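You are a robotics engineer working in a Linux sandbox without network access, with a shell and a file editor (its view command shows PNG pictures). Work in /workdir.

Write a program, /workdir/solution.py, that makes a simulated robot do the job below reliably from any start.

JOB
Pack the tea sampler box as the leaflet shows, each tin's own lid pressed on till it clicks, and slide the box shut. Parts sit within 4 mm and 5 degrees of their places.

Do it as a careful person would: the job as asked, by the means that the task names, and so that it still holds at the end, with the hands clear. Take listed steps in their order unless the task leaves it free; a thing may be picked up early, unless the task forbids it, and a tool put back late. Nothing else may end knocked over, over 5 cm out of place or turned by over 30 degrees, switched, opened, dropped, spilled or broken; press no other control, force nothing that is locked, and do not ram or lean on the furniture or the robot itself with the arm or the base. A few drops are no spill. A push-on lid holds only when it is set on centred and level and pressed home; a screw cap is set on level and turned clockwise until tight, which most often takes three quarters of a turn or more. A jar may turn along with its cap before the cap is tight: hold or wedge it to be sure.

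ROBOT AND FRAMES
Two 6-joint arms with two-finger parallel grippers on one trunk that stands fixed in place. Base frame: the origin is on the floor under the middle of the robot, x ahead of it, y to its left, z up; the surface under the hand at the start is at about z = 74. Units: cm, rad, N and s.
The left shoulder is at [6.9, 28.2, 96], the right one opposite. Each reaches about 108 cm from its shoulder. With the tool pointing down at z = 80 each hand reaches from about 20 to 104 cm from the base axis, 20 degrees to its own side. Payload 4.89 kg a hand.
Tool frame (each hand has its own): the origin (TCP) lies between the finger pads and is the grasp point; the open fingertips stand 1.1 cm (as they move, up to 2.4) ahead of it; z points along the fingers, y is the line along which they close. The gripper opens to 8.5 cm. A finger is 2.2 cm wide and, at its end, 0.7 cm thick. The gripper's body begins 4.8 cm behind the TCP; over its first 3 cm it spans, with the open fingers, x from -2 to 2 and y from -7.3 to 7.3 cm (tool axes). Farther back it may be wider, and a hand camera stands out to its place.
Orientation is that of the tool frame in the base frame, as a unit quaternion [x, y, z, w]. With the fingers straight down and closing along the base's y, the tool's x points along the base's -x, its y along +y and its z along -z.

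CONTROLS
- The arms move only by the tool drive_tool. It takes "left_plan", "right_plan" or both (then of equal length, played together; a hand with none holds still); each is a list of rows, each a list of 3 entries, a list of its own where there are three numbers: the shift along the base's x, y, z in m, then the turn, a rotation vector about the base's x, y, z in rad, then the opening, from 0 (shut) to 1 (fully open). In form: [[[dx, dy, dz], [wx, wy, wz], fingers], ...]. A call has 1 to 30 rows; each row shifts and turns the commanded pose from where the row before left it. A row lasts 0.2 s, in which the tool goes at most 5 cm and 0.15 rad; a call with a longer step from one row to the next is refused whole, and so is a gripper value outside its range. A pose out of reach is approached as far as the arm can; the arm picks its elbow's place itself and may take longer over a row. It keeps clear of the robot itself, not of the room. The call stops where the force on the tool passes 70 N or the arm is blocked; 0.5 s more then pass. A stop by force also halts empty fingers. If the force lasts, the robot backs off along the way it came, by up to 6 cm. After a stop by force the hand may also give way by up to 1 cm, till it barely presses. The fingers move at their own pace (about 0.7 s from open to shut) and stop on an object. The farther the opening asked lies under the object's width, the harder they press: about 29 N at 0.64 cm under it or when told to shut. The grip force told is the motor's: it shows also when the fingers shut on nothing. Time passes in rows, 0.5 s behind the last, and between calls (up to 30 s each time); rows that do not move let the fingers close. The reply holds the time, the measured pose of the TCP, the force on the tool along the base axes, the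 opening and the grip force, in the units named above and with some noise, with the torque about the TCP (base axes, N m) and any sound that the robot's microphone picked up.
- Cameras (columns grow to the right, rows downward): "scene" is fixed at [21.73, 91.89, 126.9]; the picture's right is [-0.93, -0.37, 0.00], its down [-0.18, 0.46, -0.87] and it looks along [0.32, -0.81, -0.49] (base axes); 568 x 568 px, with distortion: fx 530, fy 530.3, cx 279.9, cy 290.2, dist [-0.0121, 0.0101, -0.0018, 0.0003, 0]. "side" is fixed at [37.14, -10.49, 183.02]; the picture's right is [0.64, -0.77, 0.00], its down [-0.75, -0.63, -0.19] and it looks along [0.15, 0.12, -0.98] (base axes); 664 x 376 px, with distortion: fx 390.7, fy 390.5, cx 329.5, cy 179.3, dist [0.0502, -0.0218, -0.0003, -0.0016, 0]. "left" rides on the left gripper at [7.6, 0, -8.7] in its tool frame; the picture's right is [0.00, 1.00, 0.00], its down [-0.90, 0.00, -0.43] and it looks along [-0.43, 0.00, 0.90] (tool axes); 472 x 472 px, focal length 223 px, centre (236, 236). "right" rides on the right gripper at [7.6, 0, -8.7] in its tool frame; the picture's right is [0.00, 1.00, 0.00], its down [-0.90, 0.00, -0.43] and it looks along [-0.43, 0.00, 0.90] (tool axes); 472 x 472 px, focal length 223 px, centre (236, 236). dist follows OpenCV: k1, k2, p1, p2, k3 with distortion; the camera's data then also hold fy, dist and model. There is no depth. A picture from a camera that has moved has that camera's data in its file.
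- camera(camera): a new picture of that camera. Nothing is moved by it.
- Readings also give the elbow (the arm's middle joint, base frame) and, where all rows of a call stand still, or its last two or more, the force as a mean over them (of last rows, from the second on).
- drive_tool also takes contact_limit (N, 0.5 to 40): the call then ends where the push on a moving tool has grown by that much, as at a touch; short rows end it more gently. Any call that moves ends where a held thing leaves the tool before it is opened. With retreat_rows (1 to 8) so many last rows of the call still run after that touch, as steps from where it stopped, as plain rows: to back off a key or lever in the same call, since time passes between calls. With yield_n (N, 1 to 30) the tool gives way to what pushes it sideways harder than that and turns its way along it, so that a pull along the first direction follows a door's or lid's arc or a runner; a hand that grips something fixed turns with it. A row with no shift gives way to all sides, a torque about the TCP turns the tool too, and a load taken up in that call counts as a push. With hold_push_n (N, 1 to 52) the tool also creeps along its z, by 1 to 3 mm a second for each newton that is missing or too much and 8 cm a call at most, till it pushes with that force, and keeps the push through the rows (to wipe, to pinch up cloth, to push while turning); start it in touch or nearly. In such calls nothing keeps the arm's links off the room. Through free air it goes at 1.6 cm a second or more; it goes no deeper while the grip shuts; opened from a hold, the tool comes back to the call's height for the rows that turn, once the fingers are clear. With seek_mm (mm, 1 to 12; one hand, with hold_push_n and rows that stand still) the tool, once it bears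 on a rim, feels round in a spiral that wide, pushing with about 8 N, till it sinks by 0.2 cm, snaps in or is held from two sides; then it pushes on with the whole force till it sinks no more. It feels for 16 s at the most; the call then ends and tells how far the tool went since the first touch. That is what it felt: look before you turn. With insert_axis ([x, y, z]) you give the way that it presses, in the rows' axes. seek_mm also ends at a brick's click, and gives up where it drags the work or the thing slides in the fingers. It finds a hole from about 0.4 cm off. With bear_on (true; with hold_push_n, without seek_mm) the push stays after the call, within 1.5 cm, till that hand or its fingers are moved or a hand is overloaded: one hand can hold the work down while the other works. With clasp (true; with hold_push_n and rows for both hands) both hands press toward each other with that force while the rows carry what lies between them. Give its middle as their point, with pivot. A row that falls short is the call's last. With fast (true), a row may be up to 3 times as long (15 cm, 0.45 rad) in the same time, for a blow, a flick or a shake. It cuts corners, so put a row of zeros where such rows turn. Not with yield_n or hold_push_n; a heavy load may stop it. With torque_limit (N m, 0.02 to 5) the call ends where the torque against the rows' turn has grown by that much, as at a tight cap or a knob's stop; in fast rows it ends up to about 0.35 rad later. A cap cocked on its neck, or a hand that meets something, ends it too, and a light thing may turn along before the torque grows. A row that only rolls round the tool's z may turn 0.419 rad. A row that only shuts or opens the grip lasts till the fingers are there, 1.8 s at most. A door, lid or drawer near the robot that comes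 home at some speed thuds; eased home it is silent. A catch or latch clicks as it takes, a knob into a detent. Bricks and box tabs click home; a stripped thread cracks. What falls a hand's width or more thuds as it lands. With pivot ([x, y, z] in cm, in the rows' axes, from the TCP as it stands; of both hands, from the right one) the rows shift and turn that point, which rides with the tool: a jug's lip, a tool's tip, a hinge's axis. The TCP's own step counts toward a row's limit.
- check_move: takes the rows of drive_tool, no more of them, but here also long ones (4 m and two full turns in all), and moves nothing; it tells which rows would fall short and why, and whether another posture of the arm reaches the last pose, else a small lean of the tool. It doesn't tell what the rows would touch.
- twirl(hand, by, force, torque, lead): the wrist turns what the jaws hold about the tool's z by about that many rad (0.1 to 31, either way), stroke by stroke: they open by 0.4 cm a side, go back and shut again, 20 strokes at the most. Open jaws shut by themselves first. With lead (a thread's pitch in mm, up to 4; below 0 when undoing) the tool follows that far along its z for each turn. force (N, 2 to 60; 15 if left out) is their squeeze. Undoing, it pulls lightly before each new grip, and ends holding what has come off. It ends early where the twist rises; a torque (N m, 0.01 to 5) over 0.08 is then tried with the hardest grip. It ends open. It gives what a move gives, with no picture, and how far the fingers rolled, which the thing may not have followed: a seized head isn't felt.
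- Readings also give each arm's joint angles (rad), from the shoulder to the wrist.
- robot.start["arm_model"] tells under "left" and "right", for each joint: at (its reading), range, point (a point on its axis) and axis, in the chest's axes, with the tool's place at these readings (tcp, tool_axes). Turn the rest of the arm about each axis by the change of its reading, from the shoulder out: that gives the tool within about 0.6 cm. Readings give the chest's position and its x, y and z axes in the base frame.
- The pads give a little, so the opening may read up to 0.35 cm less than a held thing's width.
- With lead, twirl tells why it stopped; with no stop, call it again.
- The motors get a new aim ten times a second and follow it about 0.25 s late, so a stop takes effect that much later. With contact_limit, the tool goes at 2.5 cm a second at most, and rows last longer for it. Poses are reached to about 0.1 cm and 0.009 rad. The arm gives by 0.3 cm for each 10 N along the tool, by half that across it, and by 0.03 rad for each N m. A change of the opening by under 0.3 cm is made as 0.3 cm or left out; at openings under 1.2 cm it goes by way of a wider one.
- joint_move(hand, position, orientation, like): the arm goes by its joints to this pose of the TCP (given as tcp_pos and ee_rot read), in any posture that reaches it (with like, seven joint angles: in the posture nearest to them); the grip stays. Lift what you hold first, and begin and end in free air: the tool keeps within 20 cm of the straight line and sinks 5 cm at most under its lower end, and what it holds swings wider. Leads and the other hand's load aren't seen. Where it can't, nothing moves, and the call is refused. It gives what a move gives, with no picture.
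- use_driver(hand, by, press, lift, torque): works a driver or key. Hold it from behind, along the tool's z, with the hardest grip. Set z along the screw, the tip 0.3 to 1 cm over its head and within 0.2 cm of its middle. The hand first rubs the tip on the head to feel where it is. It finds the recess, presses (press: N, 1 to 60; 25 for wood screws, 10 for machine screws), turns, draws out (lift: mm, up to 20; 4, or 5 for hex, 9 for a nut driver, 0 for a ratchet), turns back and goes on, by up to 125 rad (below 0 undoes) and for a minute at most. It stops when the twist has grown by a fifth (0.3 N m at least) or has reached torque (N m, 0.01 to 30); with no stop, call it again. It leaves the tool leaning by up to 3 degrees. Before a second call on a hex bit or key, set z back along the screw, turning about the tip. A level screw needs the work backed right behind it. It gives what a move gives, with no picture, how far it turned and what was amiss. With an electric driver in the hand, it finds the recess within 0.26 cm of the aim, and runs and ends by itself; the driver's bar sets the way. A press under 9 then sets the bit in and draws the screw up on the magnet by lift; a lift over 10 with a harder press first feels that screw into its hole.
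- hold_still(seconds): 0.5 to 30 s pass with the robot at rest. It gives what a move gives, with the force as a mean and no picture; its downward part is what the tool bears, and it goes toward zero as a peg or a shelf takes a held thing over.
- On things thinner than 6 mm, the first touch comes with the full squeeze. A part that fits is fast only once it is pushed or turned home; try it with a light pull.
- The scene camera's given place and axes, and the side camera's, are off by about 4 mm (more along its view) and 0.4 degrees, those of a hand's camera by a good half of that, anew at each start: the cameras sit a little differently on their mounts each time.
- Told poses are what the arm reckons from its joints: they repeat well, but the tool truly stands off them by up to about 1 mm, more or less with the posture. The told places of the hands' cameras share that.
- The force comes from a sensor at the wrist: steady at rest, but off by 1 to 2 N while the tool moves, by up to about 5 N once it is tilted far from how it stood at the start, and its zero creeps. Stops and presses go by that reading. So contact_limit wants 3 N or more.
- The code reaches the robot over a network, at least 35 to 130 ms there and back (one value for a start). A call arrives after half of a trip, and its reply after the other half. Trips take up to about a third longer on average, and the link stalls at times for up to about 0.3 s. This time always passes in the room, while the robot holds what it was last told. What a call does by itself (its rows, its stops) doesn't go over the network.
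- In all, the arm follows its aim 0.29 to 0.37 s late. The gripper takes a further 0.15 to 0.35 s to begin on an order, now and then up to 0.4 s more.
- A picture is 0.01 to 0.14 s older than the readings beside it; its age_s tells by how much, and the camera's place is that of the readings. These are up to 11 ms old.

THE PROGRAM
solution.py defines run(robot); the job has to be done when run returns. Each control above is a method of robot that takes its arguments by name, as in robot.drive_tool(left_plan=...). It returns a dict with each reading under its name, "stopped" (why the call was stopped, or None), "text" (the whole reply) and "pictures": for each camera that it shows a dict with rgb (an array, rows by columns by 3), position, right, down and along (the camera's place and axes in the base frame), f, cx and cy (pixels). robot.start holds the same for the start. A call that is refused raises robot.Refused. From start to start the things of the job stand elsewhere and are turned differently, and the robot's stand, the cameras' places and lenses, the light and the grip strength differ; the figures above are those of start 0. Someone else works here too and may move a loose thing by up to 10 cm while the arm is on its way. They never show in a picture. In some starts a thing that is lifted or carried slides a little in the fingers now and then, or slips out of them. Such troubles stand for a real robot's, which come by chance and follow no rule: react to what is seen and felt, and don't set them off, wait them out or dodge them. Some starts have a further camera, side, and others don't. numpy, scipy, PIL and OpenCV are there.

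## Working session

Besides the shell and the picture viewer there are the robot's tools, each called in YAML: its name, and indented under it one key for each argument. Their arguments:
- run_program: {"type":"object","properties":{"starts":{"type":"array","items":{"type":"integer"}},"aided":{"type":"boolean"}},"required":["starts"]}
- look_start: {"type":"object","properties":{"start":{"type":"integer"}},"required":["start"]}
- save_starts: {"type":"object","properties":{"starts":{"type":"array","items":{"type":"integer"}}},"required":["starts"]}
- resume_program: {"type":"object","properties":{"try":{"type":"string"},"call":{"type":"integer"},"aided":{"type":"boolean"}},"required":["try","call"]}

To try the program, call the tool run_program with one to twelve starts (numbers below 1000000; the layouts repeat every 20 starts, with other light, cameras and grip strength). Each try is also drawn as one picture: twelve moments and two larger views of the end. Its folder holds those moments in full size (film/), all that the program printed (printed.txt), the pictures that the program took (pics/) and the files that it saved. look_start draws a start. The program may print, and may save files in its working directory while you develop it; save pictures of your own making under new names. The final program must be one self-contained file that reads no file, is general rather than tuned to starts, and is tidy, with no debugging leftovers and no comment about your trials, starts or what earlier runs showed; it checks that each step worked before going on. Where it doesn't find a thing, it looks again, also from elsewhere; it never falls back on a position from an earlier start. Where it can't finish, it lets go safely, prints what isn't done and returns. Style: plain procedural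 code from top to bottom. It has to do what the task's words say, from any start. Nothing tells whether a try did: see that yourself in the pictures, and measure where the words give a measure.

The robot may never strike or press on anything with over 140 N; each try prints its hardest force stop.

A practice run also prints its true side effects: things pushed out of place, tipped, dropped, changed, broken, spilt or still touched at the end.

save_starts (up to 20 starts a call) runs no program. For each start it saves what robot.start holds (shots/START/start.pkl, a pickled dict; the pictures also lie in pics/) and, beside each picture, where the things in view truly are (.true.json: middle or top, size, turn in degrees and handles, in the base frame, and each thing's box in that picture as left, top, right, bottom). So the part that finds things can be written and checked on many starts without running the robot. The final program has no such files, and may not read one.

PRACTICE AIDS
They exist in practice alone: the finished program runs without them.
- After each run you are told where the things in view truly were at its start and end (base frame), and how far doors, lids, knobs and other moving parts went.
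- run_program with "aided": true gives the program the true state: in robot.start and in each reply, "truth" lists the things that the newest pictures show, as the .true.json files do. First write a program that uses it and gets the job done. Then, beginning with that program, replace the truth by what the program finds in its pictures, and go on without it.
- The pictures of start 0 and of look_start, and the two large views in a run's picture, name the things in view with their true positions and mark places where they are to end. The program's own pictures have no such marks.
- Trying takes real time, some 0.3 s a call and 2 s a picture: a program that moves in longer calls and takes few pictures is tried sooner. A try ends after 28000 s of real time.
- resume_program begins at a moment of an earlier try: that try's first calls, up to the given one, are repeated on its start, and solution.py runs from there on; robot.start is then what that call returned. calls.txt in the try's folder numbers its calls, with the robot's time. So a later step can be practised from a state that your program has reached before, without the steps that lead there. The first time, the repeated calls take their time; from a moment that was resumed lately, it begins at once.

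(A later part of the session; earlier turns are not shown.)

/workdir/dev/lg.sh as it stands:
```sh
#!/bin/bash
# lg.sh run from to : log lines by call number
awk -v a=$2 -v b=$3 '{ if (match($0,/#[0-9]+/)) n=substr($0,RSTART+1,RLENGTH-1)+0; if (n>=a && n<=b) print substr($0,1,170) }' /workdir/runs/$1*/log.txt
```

run_program:
  starts: [62,63,64,65,66,69]
  aided: true

```text
start 62: the program ran to its end; ended at 922 s after 598 calls; force stops 0; side effects: none; picture: runs/022_start62/film.png
truly, at the start (base frame, cm): sampler box middle [62.1, -3.2, 77.1], turned -91.0 degrees; long divider middle [52.8, -33.6, 76.4], turned -100.0 degrees; short divider middle [41.0, -31.5, 76.4], turned -100.0 degrees; short divider middle [44.9, -32.2, 76.4], turned -100.0 degrees; short divider middle [48.9, -32.8, 76.4], turned -100.0 degrees; rooibos tin middle [63.0, 20.2, 75.9], turned -47.0 degrees; mint tin middle [73.7, 24.8, 75.9], turned 90.0 degrees; hibiscus tin middle [74.4, 4.9, 75.9], turned 38.0 degrees; blue pea tin middle [62.1, 30.2, 75.9], turned -59.0 degrees; fennel tin middle [82.1, 25.1, 75.9], turned -3.0 degrees; cacao tin middle [46.1, 16.7, 75.9], turned 70.0 degrees; caddy scoop middle [63.9, -22.2, 74.9], turned 115.0 degrees; sliding lid middle [46.1, -7.4, 74.9], turned -83.0 degrees; rooibos lid middle [49.4, 28.5, 74.6], turned -80.0 degrees; mint lid middle [38.2, 16.7, 74.6], turned -111.0 degrees; hibiscus lid middle [38.7, 24.7, 74.6], turned 123.0 degrees
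truly, at the end (base frame, cm): sampler box middle [62.2, -2.6, 77.1], turned -91.0 degrees; long divider middle [62.2, -0.9, 76.4], turned -91.0 degrees; short divider middle [62.0, -8.9, 76.4], turned -1.0 degrees; short divider middle [62.1, -3.2, 76.4], turned 179.0 degrees; short divider middle [62.3, 2.7, 76.4], turned 179.0 degrees; rooibos tin middle [65.4, 5.5, 76.5], turned -6.0 degrees; mint tin middle [65.3, -0.3, 76.5], turned 87.0 degrees; hibiscus tin middle [65.1, -6.2, 76.5], turned 37.0 degrees; blue pea tin middle [59.5, 5.6, 76.5], turned -106.0 degrees; fennel tin middle [59.4, -0.3, 76.5], turned -5.0 degrees; cacao tin middle [59.3, -6.1, 76.5], turned 68.0 degrees; caddy scoop middle [62.0, -12.0, 75.5], turned -89.0 degrees; sliding lid middle [62.1, -2.8, 80.1], turned -91.0 degrees; rooibos lid middle [65.4, 5.5, 78.2], turned -42.0 degrees; mint lid middle [65.3, -0.3, 78.2], turned -24.0 degrees; hibiscus lid middle [65.1, -6.2, 78.2], turned 122.0 degrees
Trying again: the third short divider slipped out of the fingers.
The box is packed and shut.
calls 598 clock 922.3
off:

start 63: the program ran to its end; ended at 827 s after 531 calls; force stops 0; side effects: none; picture: runs/022_start63/film.png
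truly, at the start (base frame, cm): sampler box middle [55.8, -9.6, 77.1], turned -88.0 degrees; long divider middle [50.2, -41.7, 76.4], turned -106.0 degrees; short divider middle [38.7, -38.3, 76.4], turned -106.0 degrees; short divider middle [42.6, -39.4, 76.4], turned -106.0 degrees; short divider middle [46.4, -40.5, 76.4], turned -106.0 degrees; rooibos tin middle [41.5, 40.3, 75.9], turned 97.0 degrees; mint tin middle [54.5, 27.0, 75.9], turned -78.0 degrees; hibiscus tin middle [61.7, 13.5, 75.9], turned -80.0 degrees; blue pea tin middle [57.1, 41.1, 75.9], turned -57.0 degrees; fennel tin middle [68.3, -4.9, 75.9], turned -20.0 degrees; cacao tin middle [69.9, 6.9, 75.9], turned -33.0 degrees; caddy scoop middle [67.9, -39.4, 74.9], turned 31.0 degrees; sliding lid middle [38.4, -8.3, 74.9], turned -87.0 degrees; rooibos lid middle [46.0, 29.5, 74.6], turned -136.0 degrees; mint lid middle [36.1, 11.1, 74.6], turned 160.0 degrees; hibiscus lid middle [53.6, 7.5, 74.6], turned 33.0 degrees
truly, at the end (base frame, cm): sampler box middle [55.8, -8.9, 77.1], turned -88.0 degrees; long divider middle [55.8, -7.1, 76.4], turned -88.0 degrees; short divider middle [56.0, -15.2, 76.4], turned 2.0 degrees; short divider middle [55.9, -9.4, 76.4], turned 2.0 degrees; short divider middle [55.6, -3.6, 76.4], turned 2.0 degrees; rooibos tin middle [58.4, -0.7, 76.5], turned 144.0 degrees; mint tin middle [58.7, -6.4, 76.5], turned -79.0 degrees; hibiscus tin middle [58.8, -12.3, 76.5], turned -57.0 degrees; blue pea tin middle [52.7, -0.7, 76.5], turned -101.0 degrees; fennel tin middle [52.9, -6.6, 76.5], turned -20.0 degrees; cacao tin middle [53.1, -12.5, 76.5], turned -28.0 degrees; caddy scoop middle [56.1, -18.3, 75.5], turned -86.0 degrees; sliding lid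 middle [55.8, -9.0, 80.1], turned -88.0 degrees; rooibos lid middle [58.4, -0.7, 78.2], turned -89.0 degrees; mint lid middle [58.7, -6.4, 78.2], turned 159.0 degrees; hibiscus lid middle [58.8, -12.3, 78.2], turned 125.0 degrees
Trying again: the fingers missed the hibiscus tin.
The box is packed and shut.
calls 531 clock 827.4
off:

start 64: the program ran to its end; ended at 968 s after 597 calls; force stops 0; side effects: none; picture: runs/022_start64/film.png
truly, at the start (base frame, cm): sampler box middle [63.6, -4.2, 77.1], turned 84.0 degrees; long divider middle [52.4, -38.8, 76.4], turned -117.0 degrees; short divider middle [41.8, -33.2, 76.4], turned -117.0 degrees; short divider middle [45.3, -35.1, 76.4], turned -117.0 degrees; short divider middle [48.9, -36.9, 76.4], turned -117.0 degrees; rooibos tin middle [63.3, 28.2, 75.9], turned 61.0 degrees; mint tin middle [67.2, 12.7, 75.9], turned 20.0 degrees; hibiscus tin middle [75.9, -10.7, 75.9], turned 0.0 degrees; blue pea tin middle [51.5, 8.0, 75.9], turned -118.0 degrees; fennel tin middle [80.3, 32.8, 75.9], turned 105.0 degrees; cacao tin middle [55.6, 36.3, 75.9], turned 132.0 degrees; caddy scoop middle [66.8, -25.1, 74.9], turned -166.0 degrees; sliding lid middle [44.5, -11.5, 74.9], turned -102.0 degrees; rooibos lid middle [50.4, 25.7, 74.6], turned -92.0 degrees; mint lid middle [43.7, 12.2, 74.6], turned -97.0 degrees; hibiscus lid middle [40.7, 19.5, 74.6], turned 4.0 degrees
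truly, at the end (base frame, cm): sampler box middle [63.5, -4.8, 77.1], turned 83.0 degrees; long divider middle [63.3, -6.5, 76.4], turned 83.0 degrees; short divider middle [64.2, 1.4, 76.4], turned 173.0 degrees; short divider middle [63.5, -4.3, 76.4], turned 173.0 degrees; short divider middle [62.8, -10.1, 76.4], turned 173.0 degrees; rooibos tin middle [59.6, -12.7, 76.5], turned 106.0 degrees; mint tin middle [60.5, -7.0, 76.5], turned 14.0 degrees; hibiscus tin middle [61.1, -1.2, 76.5], turned -6.0 degrees; blue pea tin middle [65.5, -13.4, 76.5], turned -23.0 degrees; fennel tin middle [66.2, -7.7, 76.5], turned 97.0 degrees; cacao tin middle [66.9, -1.8, 76.5], turned 127.0 degrees; caddy scoop middle [64.6, 4.5, 75.5], turned 86.0 degrees; sliding lid middle [63.5, -4.7, 80.1], turned 83.0 degrees; rooibos lid middle [59.6, -12.7, 78.2], turned -57.0 degrees; mint lid middle [60.5, -7.0, 78.2], turned -13.0 degrees; hibiscus lid middle [61.1, -1.2, 78.2], turned -3.0 degrees
Trying again: the fingers missed the rooibos tin.
Trying again: the blue pea tin slipped out of the fingers.
The box is packed and shut.
calls 597 clock 968.1
off:

start 65: the program ran to its end; ended at 773 s after 477 calls; force stops 0; side effects: none; picture: runs/022_start65/film.png
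truly, at the start (base frame, cm): sampler box middle [65.7, -8.0, 77.1], turned -89.0 degrees; long divider middle [57.4, -32.4, 76.4], turned -99.0 degrees; short divider middle [45.5, -30.4, 76.4], turned -99.0 degrees; short divider middle [49.5, -31.0, 76.4], turned -99.0 degrees; short divider middle [53.4, -31.7, 76.4], turned -99.0 degrees; rooibos tin middle [62.1, 23.5, 75.9], turned 134.0 degrees; mint tin middle [70.3, 39.2, 75.9], turned 7.0 degrees; hibiscus tin middle [63.7, 10.7, 75.9], turned -4.0 degrees; blue pea tin middle [51.5, 26.1, 75.9], turned -130.0 degrees; fennel tin middle [49.5, 17.3, 75.9], turned 47.0 degrees; cacao tin middle [92.9, 20.5, 75.9], turned -25.0 degrees; caddy scoop middle [78.3, -27.2, 74.9], turned -10.0 degrees; sliding lid middle [49.5, -8.8, 74.9], turned -81.0 degrees; rooibos lid middle [72.0, 26.4, 74.6], turned -153.0 degrees; mint lid middle [49.6, 8.7, 74.6], turned -28.0 degrees; hibiscus lid middle [59.0, 43.9, 74.6], turned 150.0 degrees
truly, at the end (base frame, cm): sampler box middle [65.5, -7.5, 77.1], turned -88.0 degrees; long divider middle [65.4, -5.8, 76.4], turned -88.0 degrees; short divider middle [65.6, -13.8, 76.4], turned -178.0 degrees; short divider middle [65.4, -8.0, 76.4], turned -178.0 degrees; short divider middle [65.3, -2.2, 76.4], turned -178.0 degrees; rooibos tin middle [68.2, 0.9, 76.5], turned 179.0 degrees; mint tin middle [68.4, -4.8, 76.5], turned 9.0 degrees; hibiscus tin middle [68.6, -10.8, 76.5], turned -6.0 degrees; blue pea tin middle [62.3, 0.8, 76.5], turned -173.0 degrees; fennel tin middle [62.6, -5.1, 76.5], turned 46.0 degrees; cacao tin middle [62.8, -11.1, 76.5], turned 22.0 degrees; caddy scoop middle [65.8, -16.9, 75.5], turned -86.0 degrees; sliding lid middle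 [65.5, -7.7, 80.1], turned -88.0 degrees; rooibos lid middle [68.2, 0.9, 78.2], turned -110.0 degrees; mint lid middle [68.4, -4.8, 78.2], turned -25.0 degrees; hibiscus lid middle [68.6, -10.8, 78.2], turned 153.0 degrees
The box is packed and shut.
calls 477 clock 773.0
off:

start 66: the program ran to its end; ended at 1052 s after 637 calls; force stops 0; side effects: sampler long on the floor; picture: runs/022_start66/film.png
truly, at the start (base frame, cm): sampler box middle [77.2, 4.7, 77.1], turned -91.0 degrees; long divider middle [65.8, -26.3, 76.4], turned -89.0 degrees; short divider middle [53.8, -26.4, 76.4], turned -89.0 degrees; short divider middle [57.8, -26.3, 76.4], turned -89.0 degrees; short divider middle [61.8, -26.3, 76.4], turned -89.0 degrees; rooibos tin middle [93.3, 48.7, 75.9], turned -110.0 degrees; mint tin middle [76.4, 32.7, 75.9], turned -173.0 degrees; hibiscus tin middle [49.4, 26.9, 75.9], turned -83.0 degrees; blue pea tin middle [67.7, 54.6, 75.9], turned 50.0 degrees; fennel tin middle [83.7, 38.0, 75.9], turned 20.0 degrees; cacao tin middle [60.8, 27.9, 75.9], turned 170.0 degrees; caddy scoop middle [77.0, -17.8, 74.9], turned -19.0 degrees; sliding lid middle [55.3, 0.7, 74.9], turned 80.0 degrees; rooibos lid middle [51.4, 35.3, 74.6], turned -106.0 degrees; mint lid middle [66.9, 41.9, 74.6], turned -151.0 degrees; hibiscus lid middle [58.5, 49.2, 74.6], turned 99.0 degrees
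truly, at the end (base frame, cm): sampler box middle [80.2, 5.4, 77.1], turned -91.0 degrees; long divider middle [68.9, -35.0, 0.2], turned 60.0 degrees; short divider middle [53.8, -26.4, 76.4], turned -89.0 degrees; short divider middle [57.8, -26.3, 76.4], turned -89.0 degrees; short divider middle [61.8, -26.3, 76.4], turned -89.0 degrees; rooibos tin middle [93.3, 48.7, 75.9], turned -110.0 degrees; mint tin middle [76.4, 32.7, 75.9], turned -173.0 degrees; hibiscus tin middle [49.4, 26.9, 75.9], turned -83.0 degrees; blue pea tin middle [67.7, 54.6, 75.9], turned 50.0 degrees; fennel tin middle [83.7, 38.0, 75.9], turned 20.0 degrees; cacao tin middle [60.8, 27.9, 75.9], turned 170.0 degrees; caddy scoop middle [77.0, -17.8, 74.9], turned -19.0 degrees; sliding lid middle [55.3, 0.7, 74.9], turned 80.0 degrees; rooibos lid middle [51.4, 35.3, 74.6], turned -106.0 degrees; mint lid middle [66.9, 41.9, 74.6], turned -151.0 degrees; hibiscus lid middle [58.5, 49.2, 74.6], turned 99.0 degrees
Trying again: the long divider slipped out of the fingers.
Trying again: the box is not where it was.
Giving up: cannot find the long divider.
Not packed: long divider, first short divider, second short divider, third short divider, rooibos tin, blue pea tin, mint tin, fennel tin, hibiscus tin, cacao tin, rooibos cap, blue pea cap, mint cap, fennel cap, hibiscus cap, cacao cap, scoop, sliding lid.
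calls 637 clock 1052.5

start 69: the program ran to its end; ended at 749 s after 472 calls; force stops 0; side effects: none; picture: runs/022_start69/film.png
truly, at the start (base frame, cm): sampler box middle [73.2, 6.8, 77.1], turned -93.0 degrees; long divider middle [61.4, -21.6, 76.4], turned -55.0 degrees; short divider middle [51.5, -28.5, 76.4], turned -55.0 degrees; short divider middle [54.8, -26.2, 76.4], turned -55.0 degrees; short divider middle [58.0, -23.9, 76.4], turned -55.0 degrees; rooibos tin middle [56.8, 54.7, 75.9], turned 166.0 degrees; mint tin middle [70.2, 41.5, 75.9], turned 99.0 degrees; hibiscus tin middle [87.8, 38.8, 75.9], turned -84.0 degrees; blue pea tin middle [53.2, 41.8, 75.9], turned 38.0 degrees; fennel tin middle [90.5, 28.6, 75.9], turned -176.0 degrees; cacao tin middle [62.8, 24.7, 75.9], turned 91.0 degrees; caddy scoop middle [77.0, -13.7, 74.9], turned -141.0 degrees; sliding lid middle [55.4, 4.6, 74.9], turned -100.0 degrees; rooibos lid middle [68.1, 50.1, 74.6], turned 2.0 degrees; mint lid middle [53.8, 25.6, 74.6], turned 85.0 degrees; hibiscus lid middle [52.6, 33.5, 74.6], turned -88.0 degrees
truly, at the end (base frame, cm): sampler box middle [73.2, 7.4, 77.1], turned -94.0 degrees; long divider middle [73.3, 9.1, 76.4], turned -94.0 degrees; short divider middle [72.8, 1.1, 76.4], turned -4.0 degrees; short divider middle [73.2, 6.9, 76.4], turned -4.0 degrees; short divider middle [73.5, 12.6, 76.4], turned -4.0 degrees; rooibos tin middle [76.8, 15.5, 76.5], turned -152.0 degrees; mint tin middle [76.4, 9.6, 76.5], turned 95.0 degrees; hibiscus tin middle [76.1, 3.8, 76.5], turned -86.0 degrees; blue pea tin middle [71.0, 15.8, 76.5], turned -7.0 degrees; fennel tin middle [70.6, 9.9, 76.5], turned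 -176.0 degrees; cacao tin middle [70.2, 4.1, 76.5], turned 89.0 degrees; caddy scoop middle [72.7, -2.0, 75.5], turned -92.0 degrees; sliding lid middle [73.2, 7.2, 80.1], turned -94.0 degrees; rooibos lid middle [76.8, 15.5, 78.2], turned 42.0 degrees; mint lid middle [76.4, 9.6, 78.2], turned 172.0 degrees; hibiscus lid middle [76.1, 3.8, 78.2], turned -92.0 degrees
The box is packed and shut.
calls 472 clock 749.3
off: cadoop 0.26
```

```bash
cd /workdir; dev/lg.sh 022_start66 50 260; grep -A8 "pack \['hibiscus tin" runs/022_start63/log.txt | cut -c1-150;  grep -A8 "pack \['rooibos tin" runs/022_start64/log.txt | cut -c1-150
```

```text
#52 t=83 make_room_for_lid []
#52 t=83 pack ['long divider']
  #54 spot LONG 1.00 [ 0.08 -0.06  0.    0.    0.    0.42]
  #58 r lim 5.0 box[ 31.23 -10.93   5.08] F[ 0.1 -0.2  0.3] w1.97  
  #59 r fingers -0.40 -> 0.41 grip 27.2
  #60 r lim 10.0 box[ 31.18 -10.87   6.72] F[-0.6  0.5 -0.3] w0.41  
  #61 r lim None box[  2.44 -10.52  12.09] F[ 0.2  0.2 -0.1] w0.0 row 13 (right hand): the held thing left the tool 
  #61 TROUBLE in put_in: the long divider slipped out of the fingers
#61 t=99 relocate ['long divider']
#61 t=99 survey []
  box [77.31  4.7  74.01] -91.2 lost {'long divider'}
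  #112 refind_box FILLED_BOX 0.91 [-0.08 -0.02  0.    0.    0.   -0.02]
  #112 found 10s 0.77 base[66.67 -5.12 75.8 ] box[ 10.11 -10.42   1.79] tilt 0 yaw -90
  #118 l lim 5.0 box[ 10.06 -10.34   4.58] F[0.2 0.5 0.8] w1.84  
  #119 l fingers -0.40 -> 0.41 grip 27.3
  #120 l lim 10.0 box[ 10.08 -10.33   6.13] F[0.5 0.4 0.7] w0.41  
  #123 measure_grip LONG 0.88 [ 0.01 -0.01  0.02  0.06 -0.19 -0.01]
  #123 measure_grip LONG 0.85 [ 0. -0.  0. -0. -0. -0.]
  #123 refind_box FILLED_BOX 0.28 [-0.7   0.06  0.    0.    0.    0.55]
  #123 TROUBLE in put_in: the box is not where it was
  #125 l lim 4.0 box[ 23.4  -32.69   4.66] F[0.9 0.  0.8] w0.41  
  #126 l lim None box[ 23.4  -32.69   4.66] F[0.9 0.1 1. ] w1.4  thud, thud
#127 t=208 relocate ['long divider']
#127 t=208 survey []
  box [80.21  5.37 74.01] -90.7 lost {'long divider'}
  #176 refind_box FILLED_BOX 0.00 [0. 0. 0. 0. 0. 0.]
  #176 found 10s 0.12 base[ 59.54 -27.1   77.85] box[ 32.72 -20.27   3.84] tilt 108 yaw 166
  #201 refind_box FILLED_BOX 0.00 [0. 0. 0. 0. 0. 0.]
  #201 found 8s 0.15 base[49.77  2.34 75.77] box[  3.4  -30.4    1.76] tilt 180 yaw 80
  #228 refind_box FILLED_BOX 0.00 [0. 0. 0. 0. 0. 0.]
  #228 found 8s 0.11 base[ 52.71 -22.81  76.92] box[ 28.52 -27.15   2.91] tilt 36 yaw 91
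  #253 refind_box FILLED_BOX 0.87 [-0.06 -0.1   0.    0.    0.    0.14]
  #253 found 10s 0.15 base[58.85 -2.9  74.16] box[  8.53 -21.18   0.24] tilt 90 yaw -100
#222 t=341 pack ['hibiscus tin']
  #224 spot TIN 1.00 [0.17 0.02 0.   0.   0.   0.  ]
  #226 l lim 5.0 box[-22.76   6.83   5.14] F[-0.6  0.5  0.5] w5.84  
  #229 TROUBLE in fetch: the fingers missed the hibiscus tin
#229 t=353 relocate ['hibiscus tin']
#229 t=353 survey []
  box [55.82 -9.59 73.98] -87.6 lost set()
  #279 refind_box FILLED_BOX 0.83 [0.04 0.08 0.   0.   0.   0.46]
  #279 found 12s 0.60 base[65.7  21.16 75.53] box[-30.25  11.34   1.56] tilt 0 yaw 166
#151 t=224 pack ['rooibos tin']
  #154 spot TIN 1.00 [-0.23  0.21  0.    0.    0.    0.  ]
  #158 l lim 5.0 box[32.25  2.91  5.28] F[-0.1  0.5  0.4] w5.85  
  #161 TROUBLE in fetch: the fingers missed the rooibos tin
#161 t=241 relocate ['rooibos tin']
#161 t=241 survey []
  box [63.5  -4.13 74.01] 84.0 lost set()
  #211 refind_box FILLED_BOX 0.00 [ 0. -0.  0.  0.  0.  0.]
  #211 found 10s 0.70 base[71.73 32.43 75.61] box[37.22 -4.39  1.59] tilt 0 yaw 82
```

View /workdir/runs/022_start66/film.png

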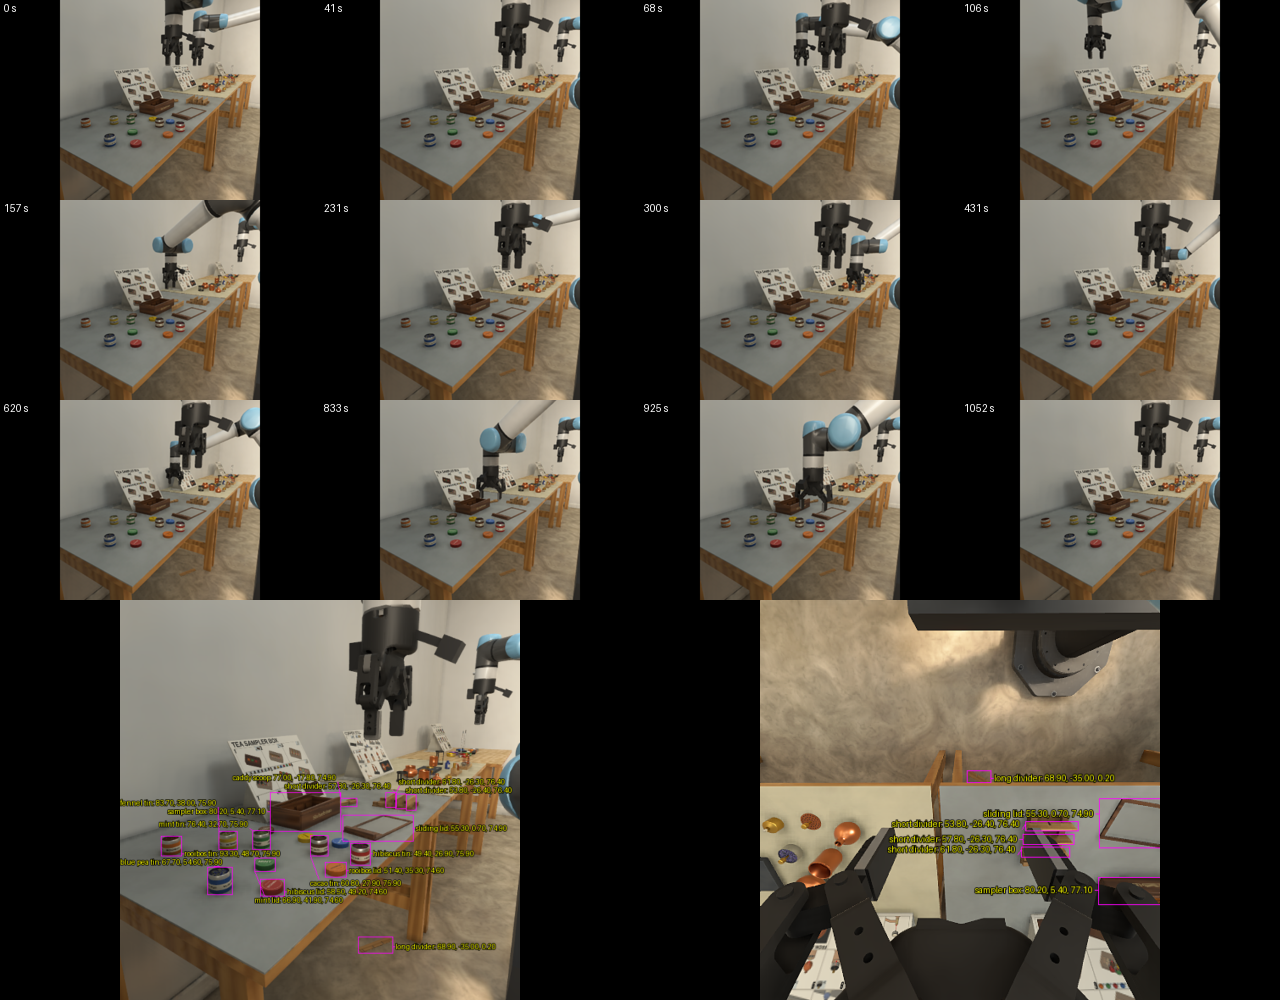

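```bash
cd /workdir; sed -n '110,127p' runs/022_start66/calls.txt | tr '\n' ';'; cat dev/show.py | head -20; ls runs/022_start66/pics | grep -c png; python3 - <<'E'
import pickle,glob,json
for f in sorted(glob.glob('runs/022_start66/pics/*.json'))[:0]: print(f)
E
```

```text
110 166.4 s drive_tool;111 167.4 s drive_tool;112 167.5 s camera;113 184.1 s drive_tool;114 185.1 s drive_tool;115 186.2 s drive_tool;116 187.2 s drive_tool;117 188.1 s drive_tool;118 189.9 s drive_tool;119 191.6 s drive_tool;120 193.4 s drive_tool;121 196.8 s drive_tool;122 197.7 s drive_tool;123 197.8 s camera;124 202.7 s drive_tool;125 204.5 s drive_tool;126 206.1 s drive_tool;127 207.8 s drive_tool;# show.py run call[,call...] [scale] : pictures with the fitted shapes
exec(open('/workdir/dev/off.py').read())
d=glob.glob(f'/workdir/runs/{sys.argv[1]}*')[0]; F=pickle.load(open(d+'/fits.pkl','rb')) if os.path.exists(d+'/fits.pkl') else []
sc=float(sys.argv[3]) if len(sys.argv)>3 else 1.5
crop=tuple(map(int,sys.argv[4].split(','))) if len(sys.argv)>4 else (66,40,406,380)
ims=[]
cams=[int(l.split()[0]) for l in open(d+'/calls.txt') if l.strip().endswith('camera')]
files=sorted((f for f in glob.glob(d+'/pics/*.png') if not os.path.basename(f).startswith('000')),key=lambda f:int(os.path.basename(f).split('_')[0]))
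PIC=dict(zip(cams[::-1],files[::-1]))
for c in map(int,sys.argv[2].split(',')):
    f=PIC[c]; h=f[:-4].split('_')[-1]; p=json.load(open(f[:-4]+'.json')); p['rgb']=cv2.imread(f)[:,:,::-1]
    L=[x for x in F if x[0]==c]; best={}
    for x in L:
        if x[2] in globals() and (x[2] not in best or x[5]>best[x[2]][5]): best[x[2]]=x
    job=blank_job(); job.told_mount[h]=L[0][8] if L else np.eye(4); job.mount[h]=L[0][7] if L else np.eye(4); job.now={h+'_gripper_width':L[0][6] if L else 8}
    job.robot=SimpleNamespace(camera=lambda camera:{'pictures':{h:p}}); v=take(job,h); v.rgb=p['rgb'].astype(np.float32)
    im=draw(job,v,[(globals()[k],x[4]) for k,x in best.items()],sc,crop); cv2.putText(im,str(c),(4,16),0,.55,(0,0,255),2); ims.append(im)
sheet(ims,min(len(ims),int(os.environ.get('COLS',3))))
198
```

```bash
cd /workdir; python3 dev/show.py 022_start66 112,123 1.2 0,0,472,472
```

```text
(no output)
```

View /workdir/v/a.png

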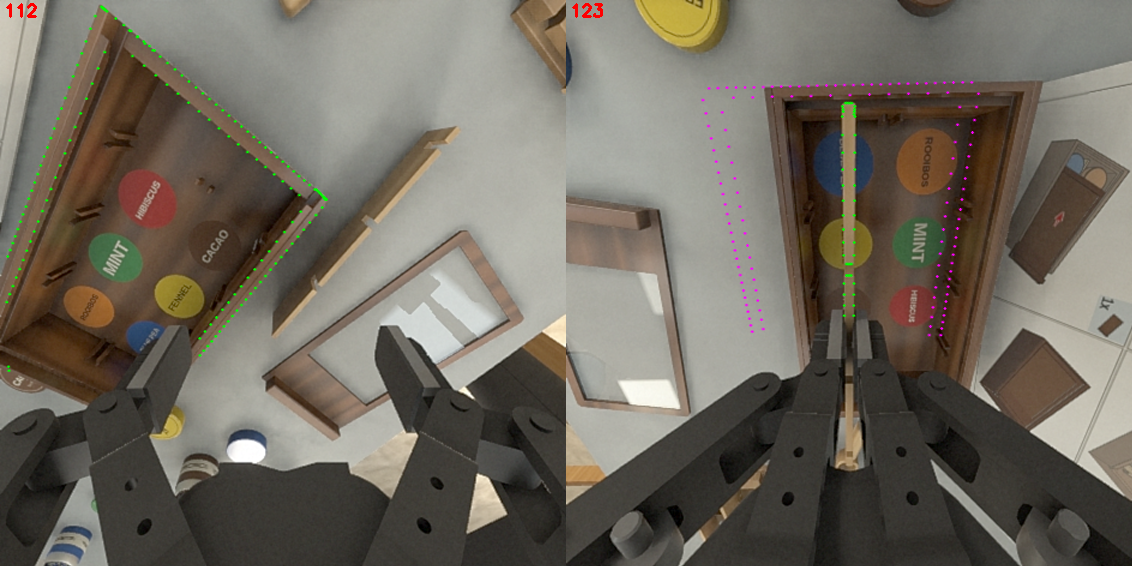

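```bash
cd /workdir; cat t26.py | head -30; ls v/job_* | wc -l; cat dev/off.py | head -30
```

```text
exec(open('dev/off.py').read())
import time
for f in sorted(glob.glob('v/job_*.pkl')):
    job=SimpleNamespace(**pickle.load(open(f,'rb'))); t=time.time(); job.misses={h:[] for h in HANDS}
    turn=turn_for_lid(job); b0=job.box; job.box=job.box@frame(yaw=turn)
    others=[(p,th) for p,th in things(job) if p is not job.box]; walls=rectangle(-BOX_END,BOX_END,6.4,.2)[:,:3]
    sw=gap(np.vstack([apply(b0@frame(yaw=a),walls) for a in np.linspace(0,turn,12)]),others)
    out=''
    for n in ORDER:
        c=choose_hold(job,n); out+=(c[0][0] if c else '?')
        if c: job.worker=c[0]
        else: out+=str(job.loose[n][:2,3].round())
        job.packed[n]=PARTS[n].seats[0]; del job.loose[n]
    print(f[6:8],b0[:2,3].round(),round(yaw_of(b0)),'leaf',job.leaflet[:2,3].round(),'turn',turn,'swing',round(sw,1),out,round(time.time()-t,1))
20
# offline helpers: load the sources and turn saved pictures into views
import glob,pickle,json,sys,os
exec(''.join(open(f).read() for f in sorted(glob.glob('/workdir/src/*.py'))))
def blank_job():
    return SimpleNamespace(mount={},told_mount={},table={h:74. for h in HANDS},now={},box=None,leaflet=None,rack=None,lost=set(ORDER),packed={},grey={})
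def pkl_view(job,f):
    p,r,t=pickle.load(open(f,'rb')); h='left' if '_left' in f else 'right'
    job.now=r
    if h not in job.mount:
        job.told_mount[h]=inverse(tool_pose(job,h))@camera_pose(p); job.mount[h]=job.told_mount[h].copy()
    job.robot=SimpleNamespace(camera=lambda camera:{'pictures':{h:p}})
    v=take(job,h); v.truth=t; return v
def tpose(t,z=74.): return frame(t['centre'][0],t['centre'][1],z,t['yaw'])
def draw(job,view,items,scale=2,crop=None,gam=0.7):
    im=(255*(np.clip(view.rgb[:,:,::-1],0,255)/255)**gam).astype(np.uint8); x0,y0,x1,y1=crop or (0,0,472,400)
    im=cv2.resize(im[y0:y1,x0:x1],None,fx=scale,fy=scale,interpolation=cv2.INTER_CUBIC)
    for k,(th,pose) in enumerate(items):
        e=edges_in_sight(job,view,th,pose)
        for a in (pixels(view,apply(inverse(eye(job,view))@pose,e[:,:3]))-[x0,y0]+.5)*scale-.5:
            cv2.circle(im,(int(a[0]*4),int(a[1]*4)),3,[(0,255,0),(255,0,255),(255,255,0),(0,0,255)][k%4],-1,cv2.LINE_AA,2)
    return im
def sheet(ims,cols,out='/workdir/v/a.png'):
    H=max(i.shape[0] for i in ims);W=max(i.shape[1] for i in ims)
    ims=[cv2.copyMakeBorder(i,0,H-i.shape[0],0,W-i.shape[1],0) for i in ims]
    while len(ims)%cols: ims.append(np.zeros_like(ims[0]))
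    cv2.imwrite(out,np.vstack([np.hstack(ims[i:i+cols]) for i in range(0,len(ims),cols)]))
def survey_views(d):
    job=blank_job(); V=[pkl_view(job,f'{d}/ov_{h}{k}.pkl') for h in HANDS for k in range(3)]
    for h in HANDS: calibrate_on_fingers(job,h,[v for v in V if v.hand==h])
    T={}
```

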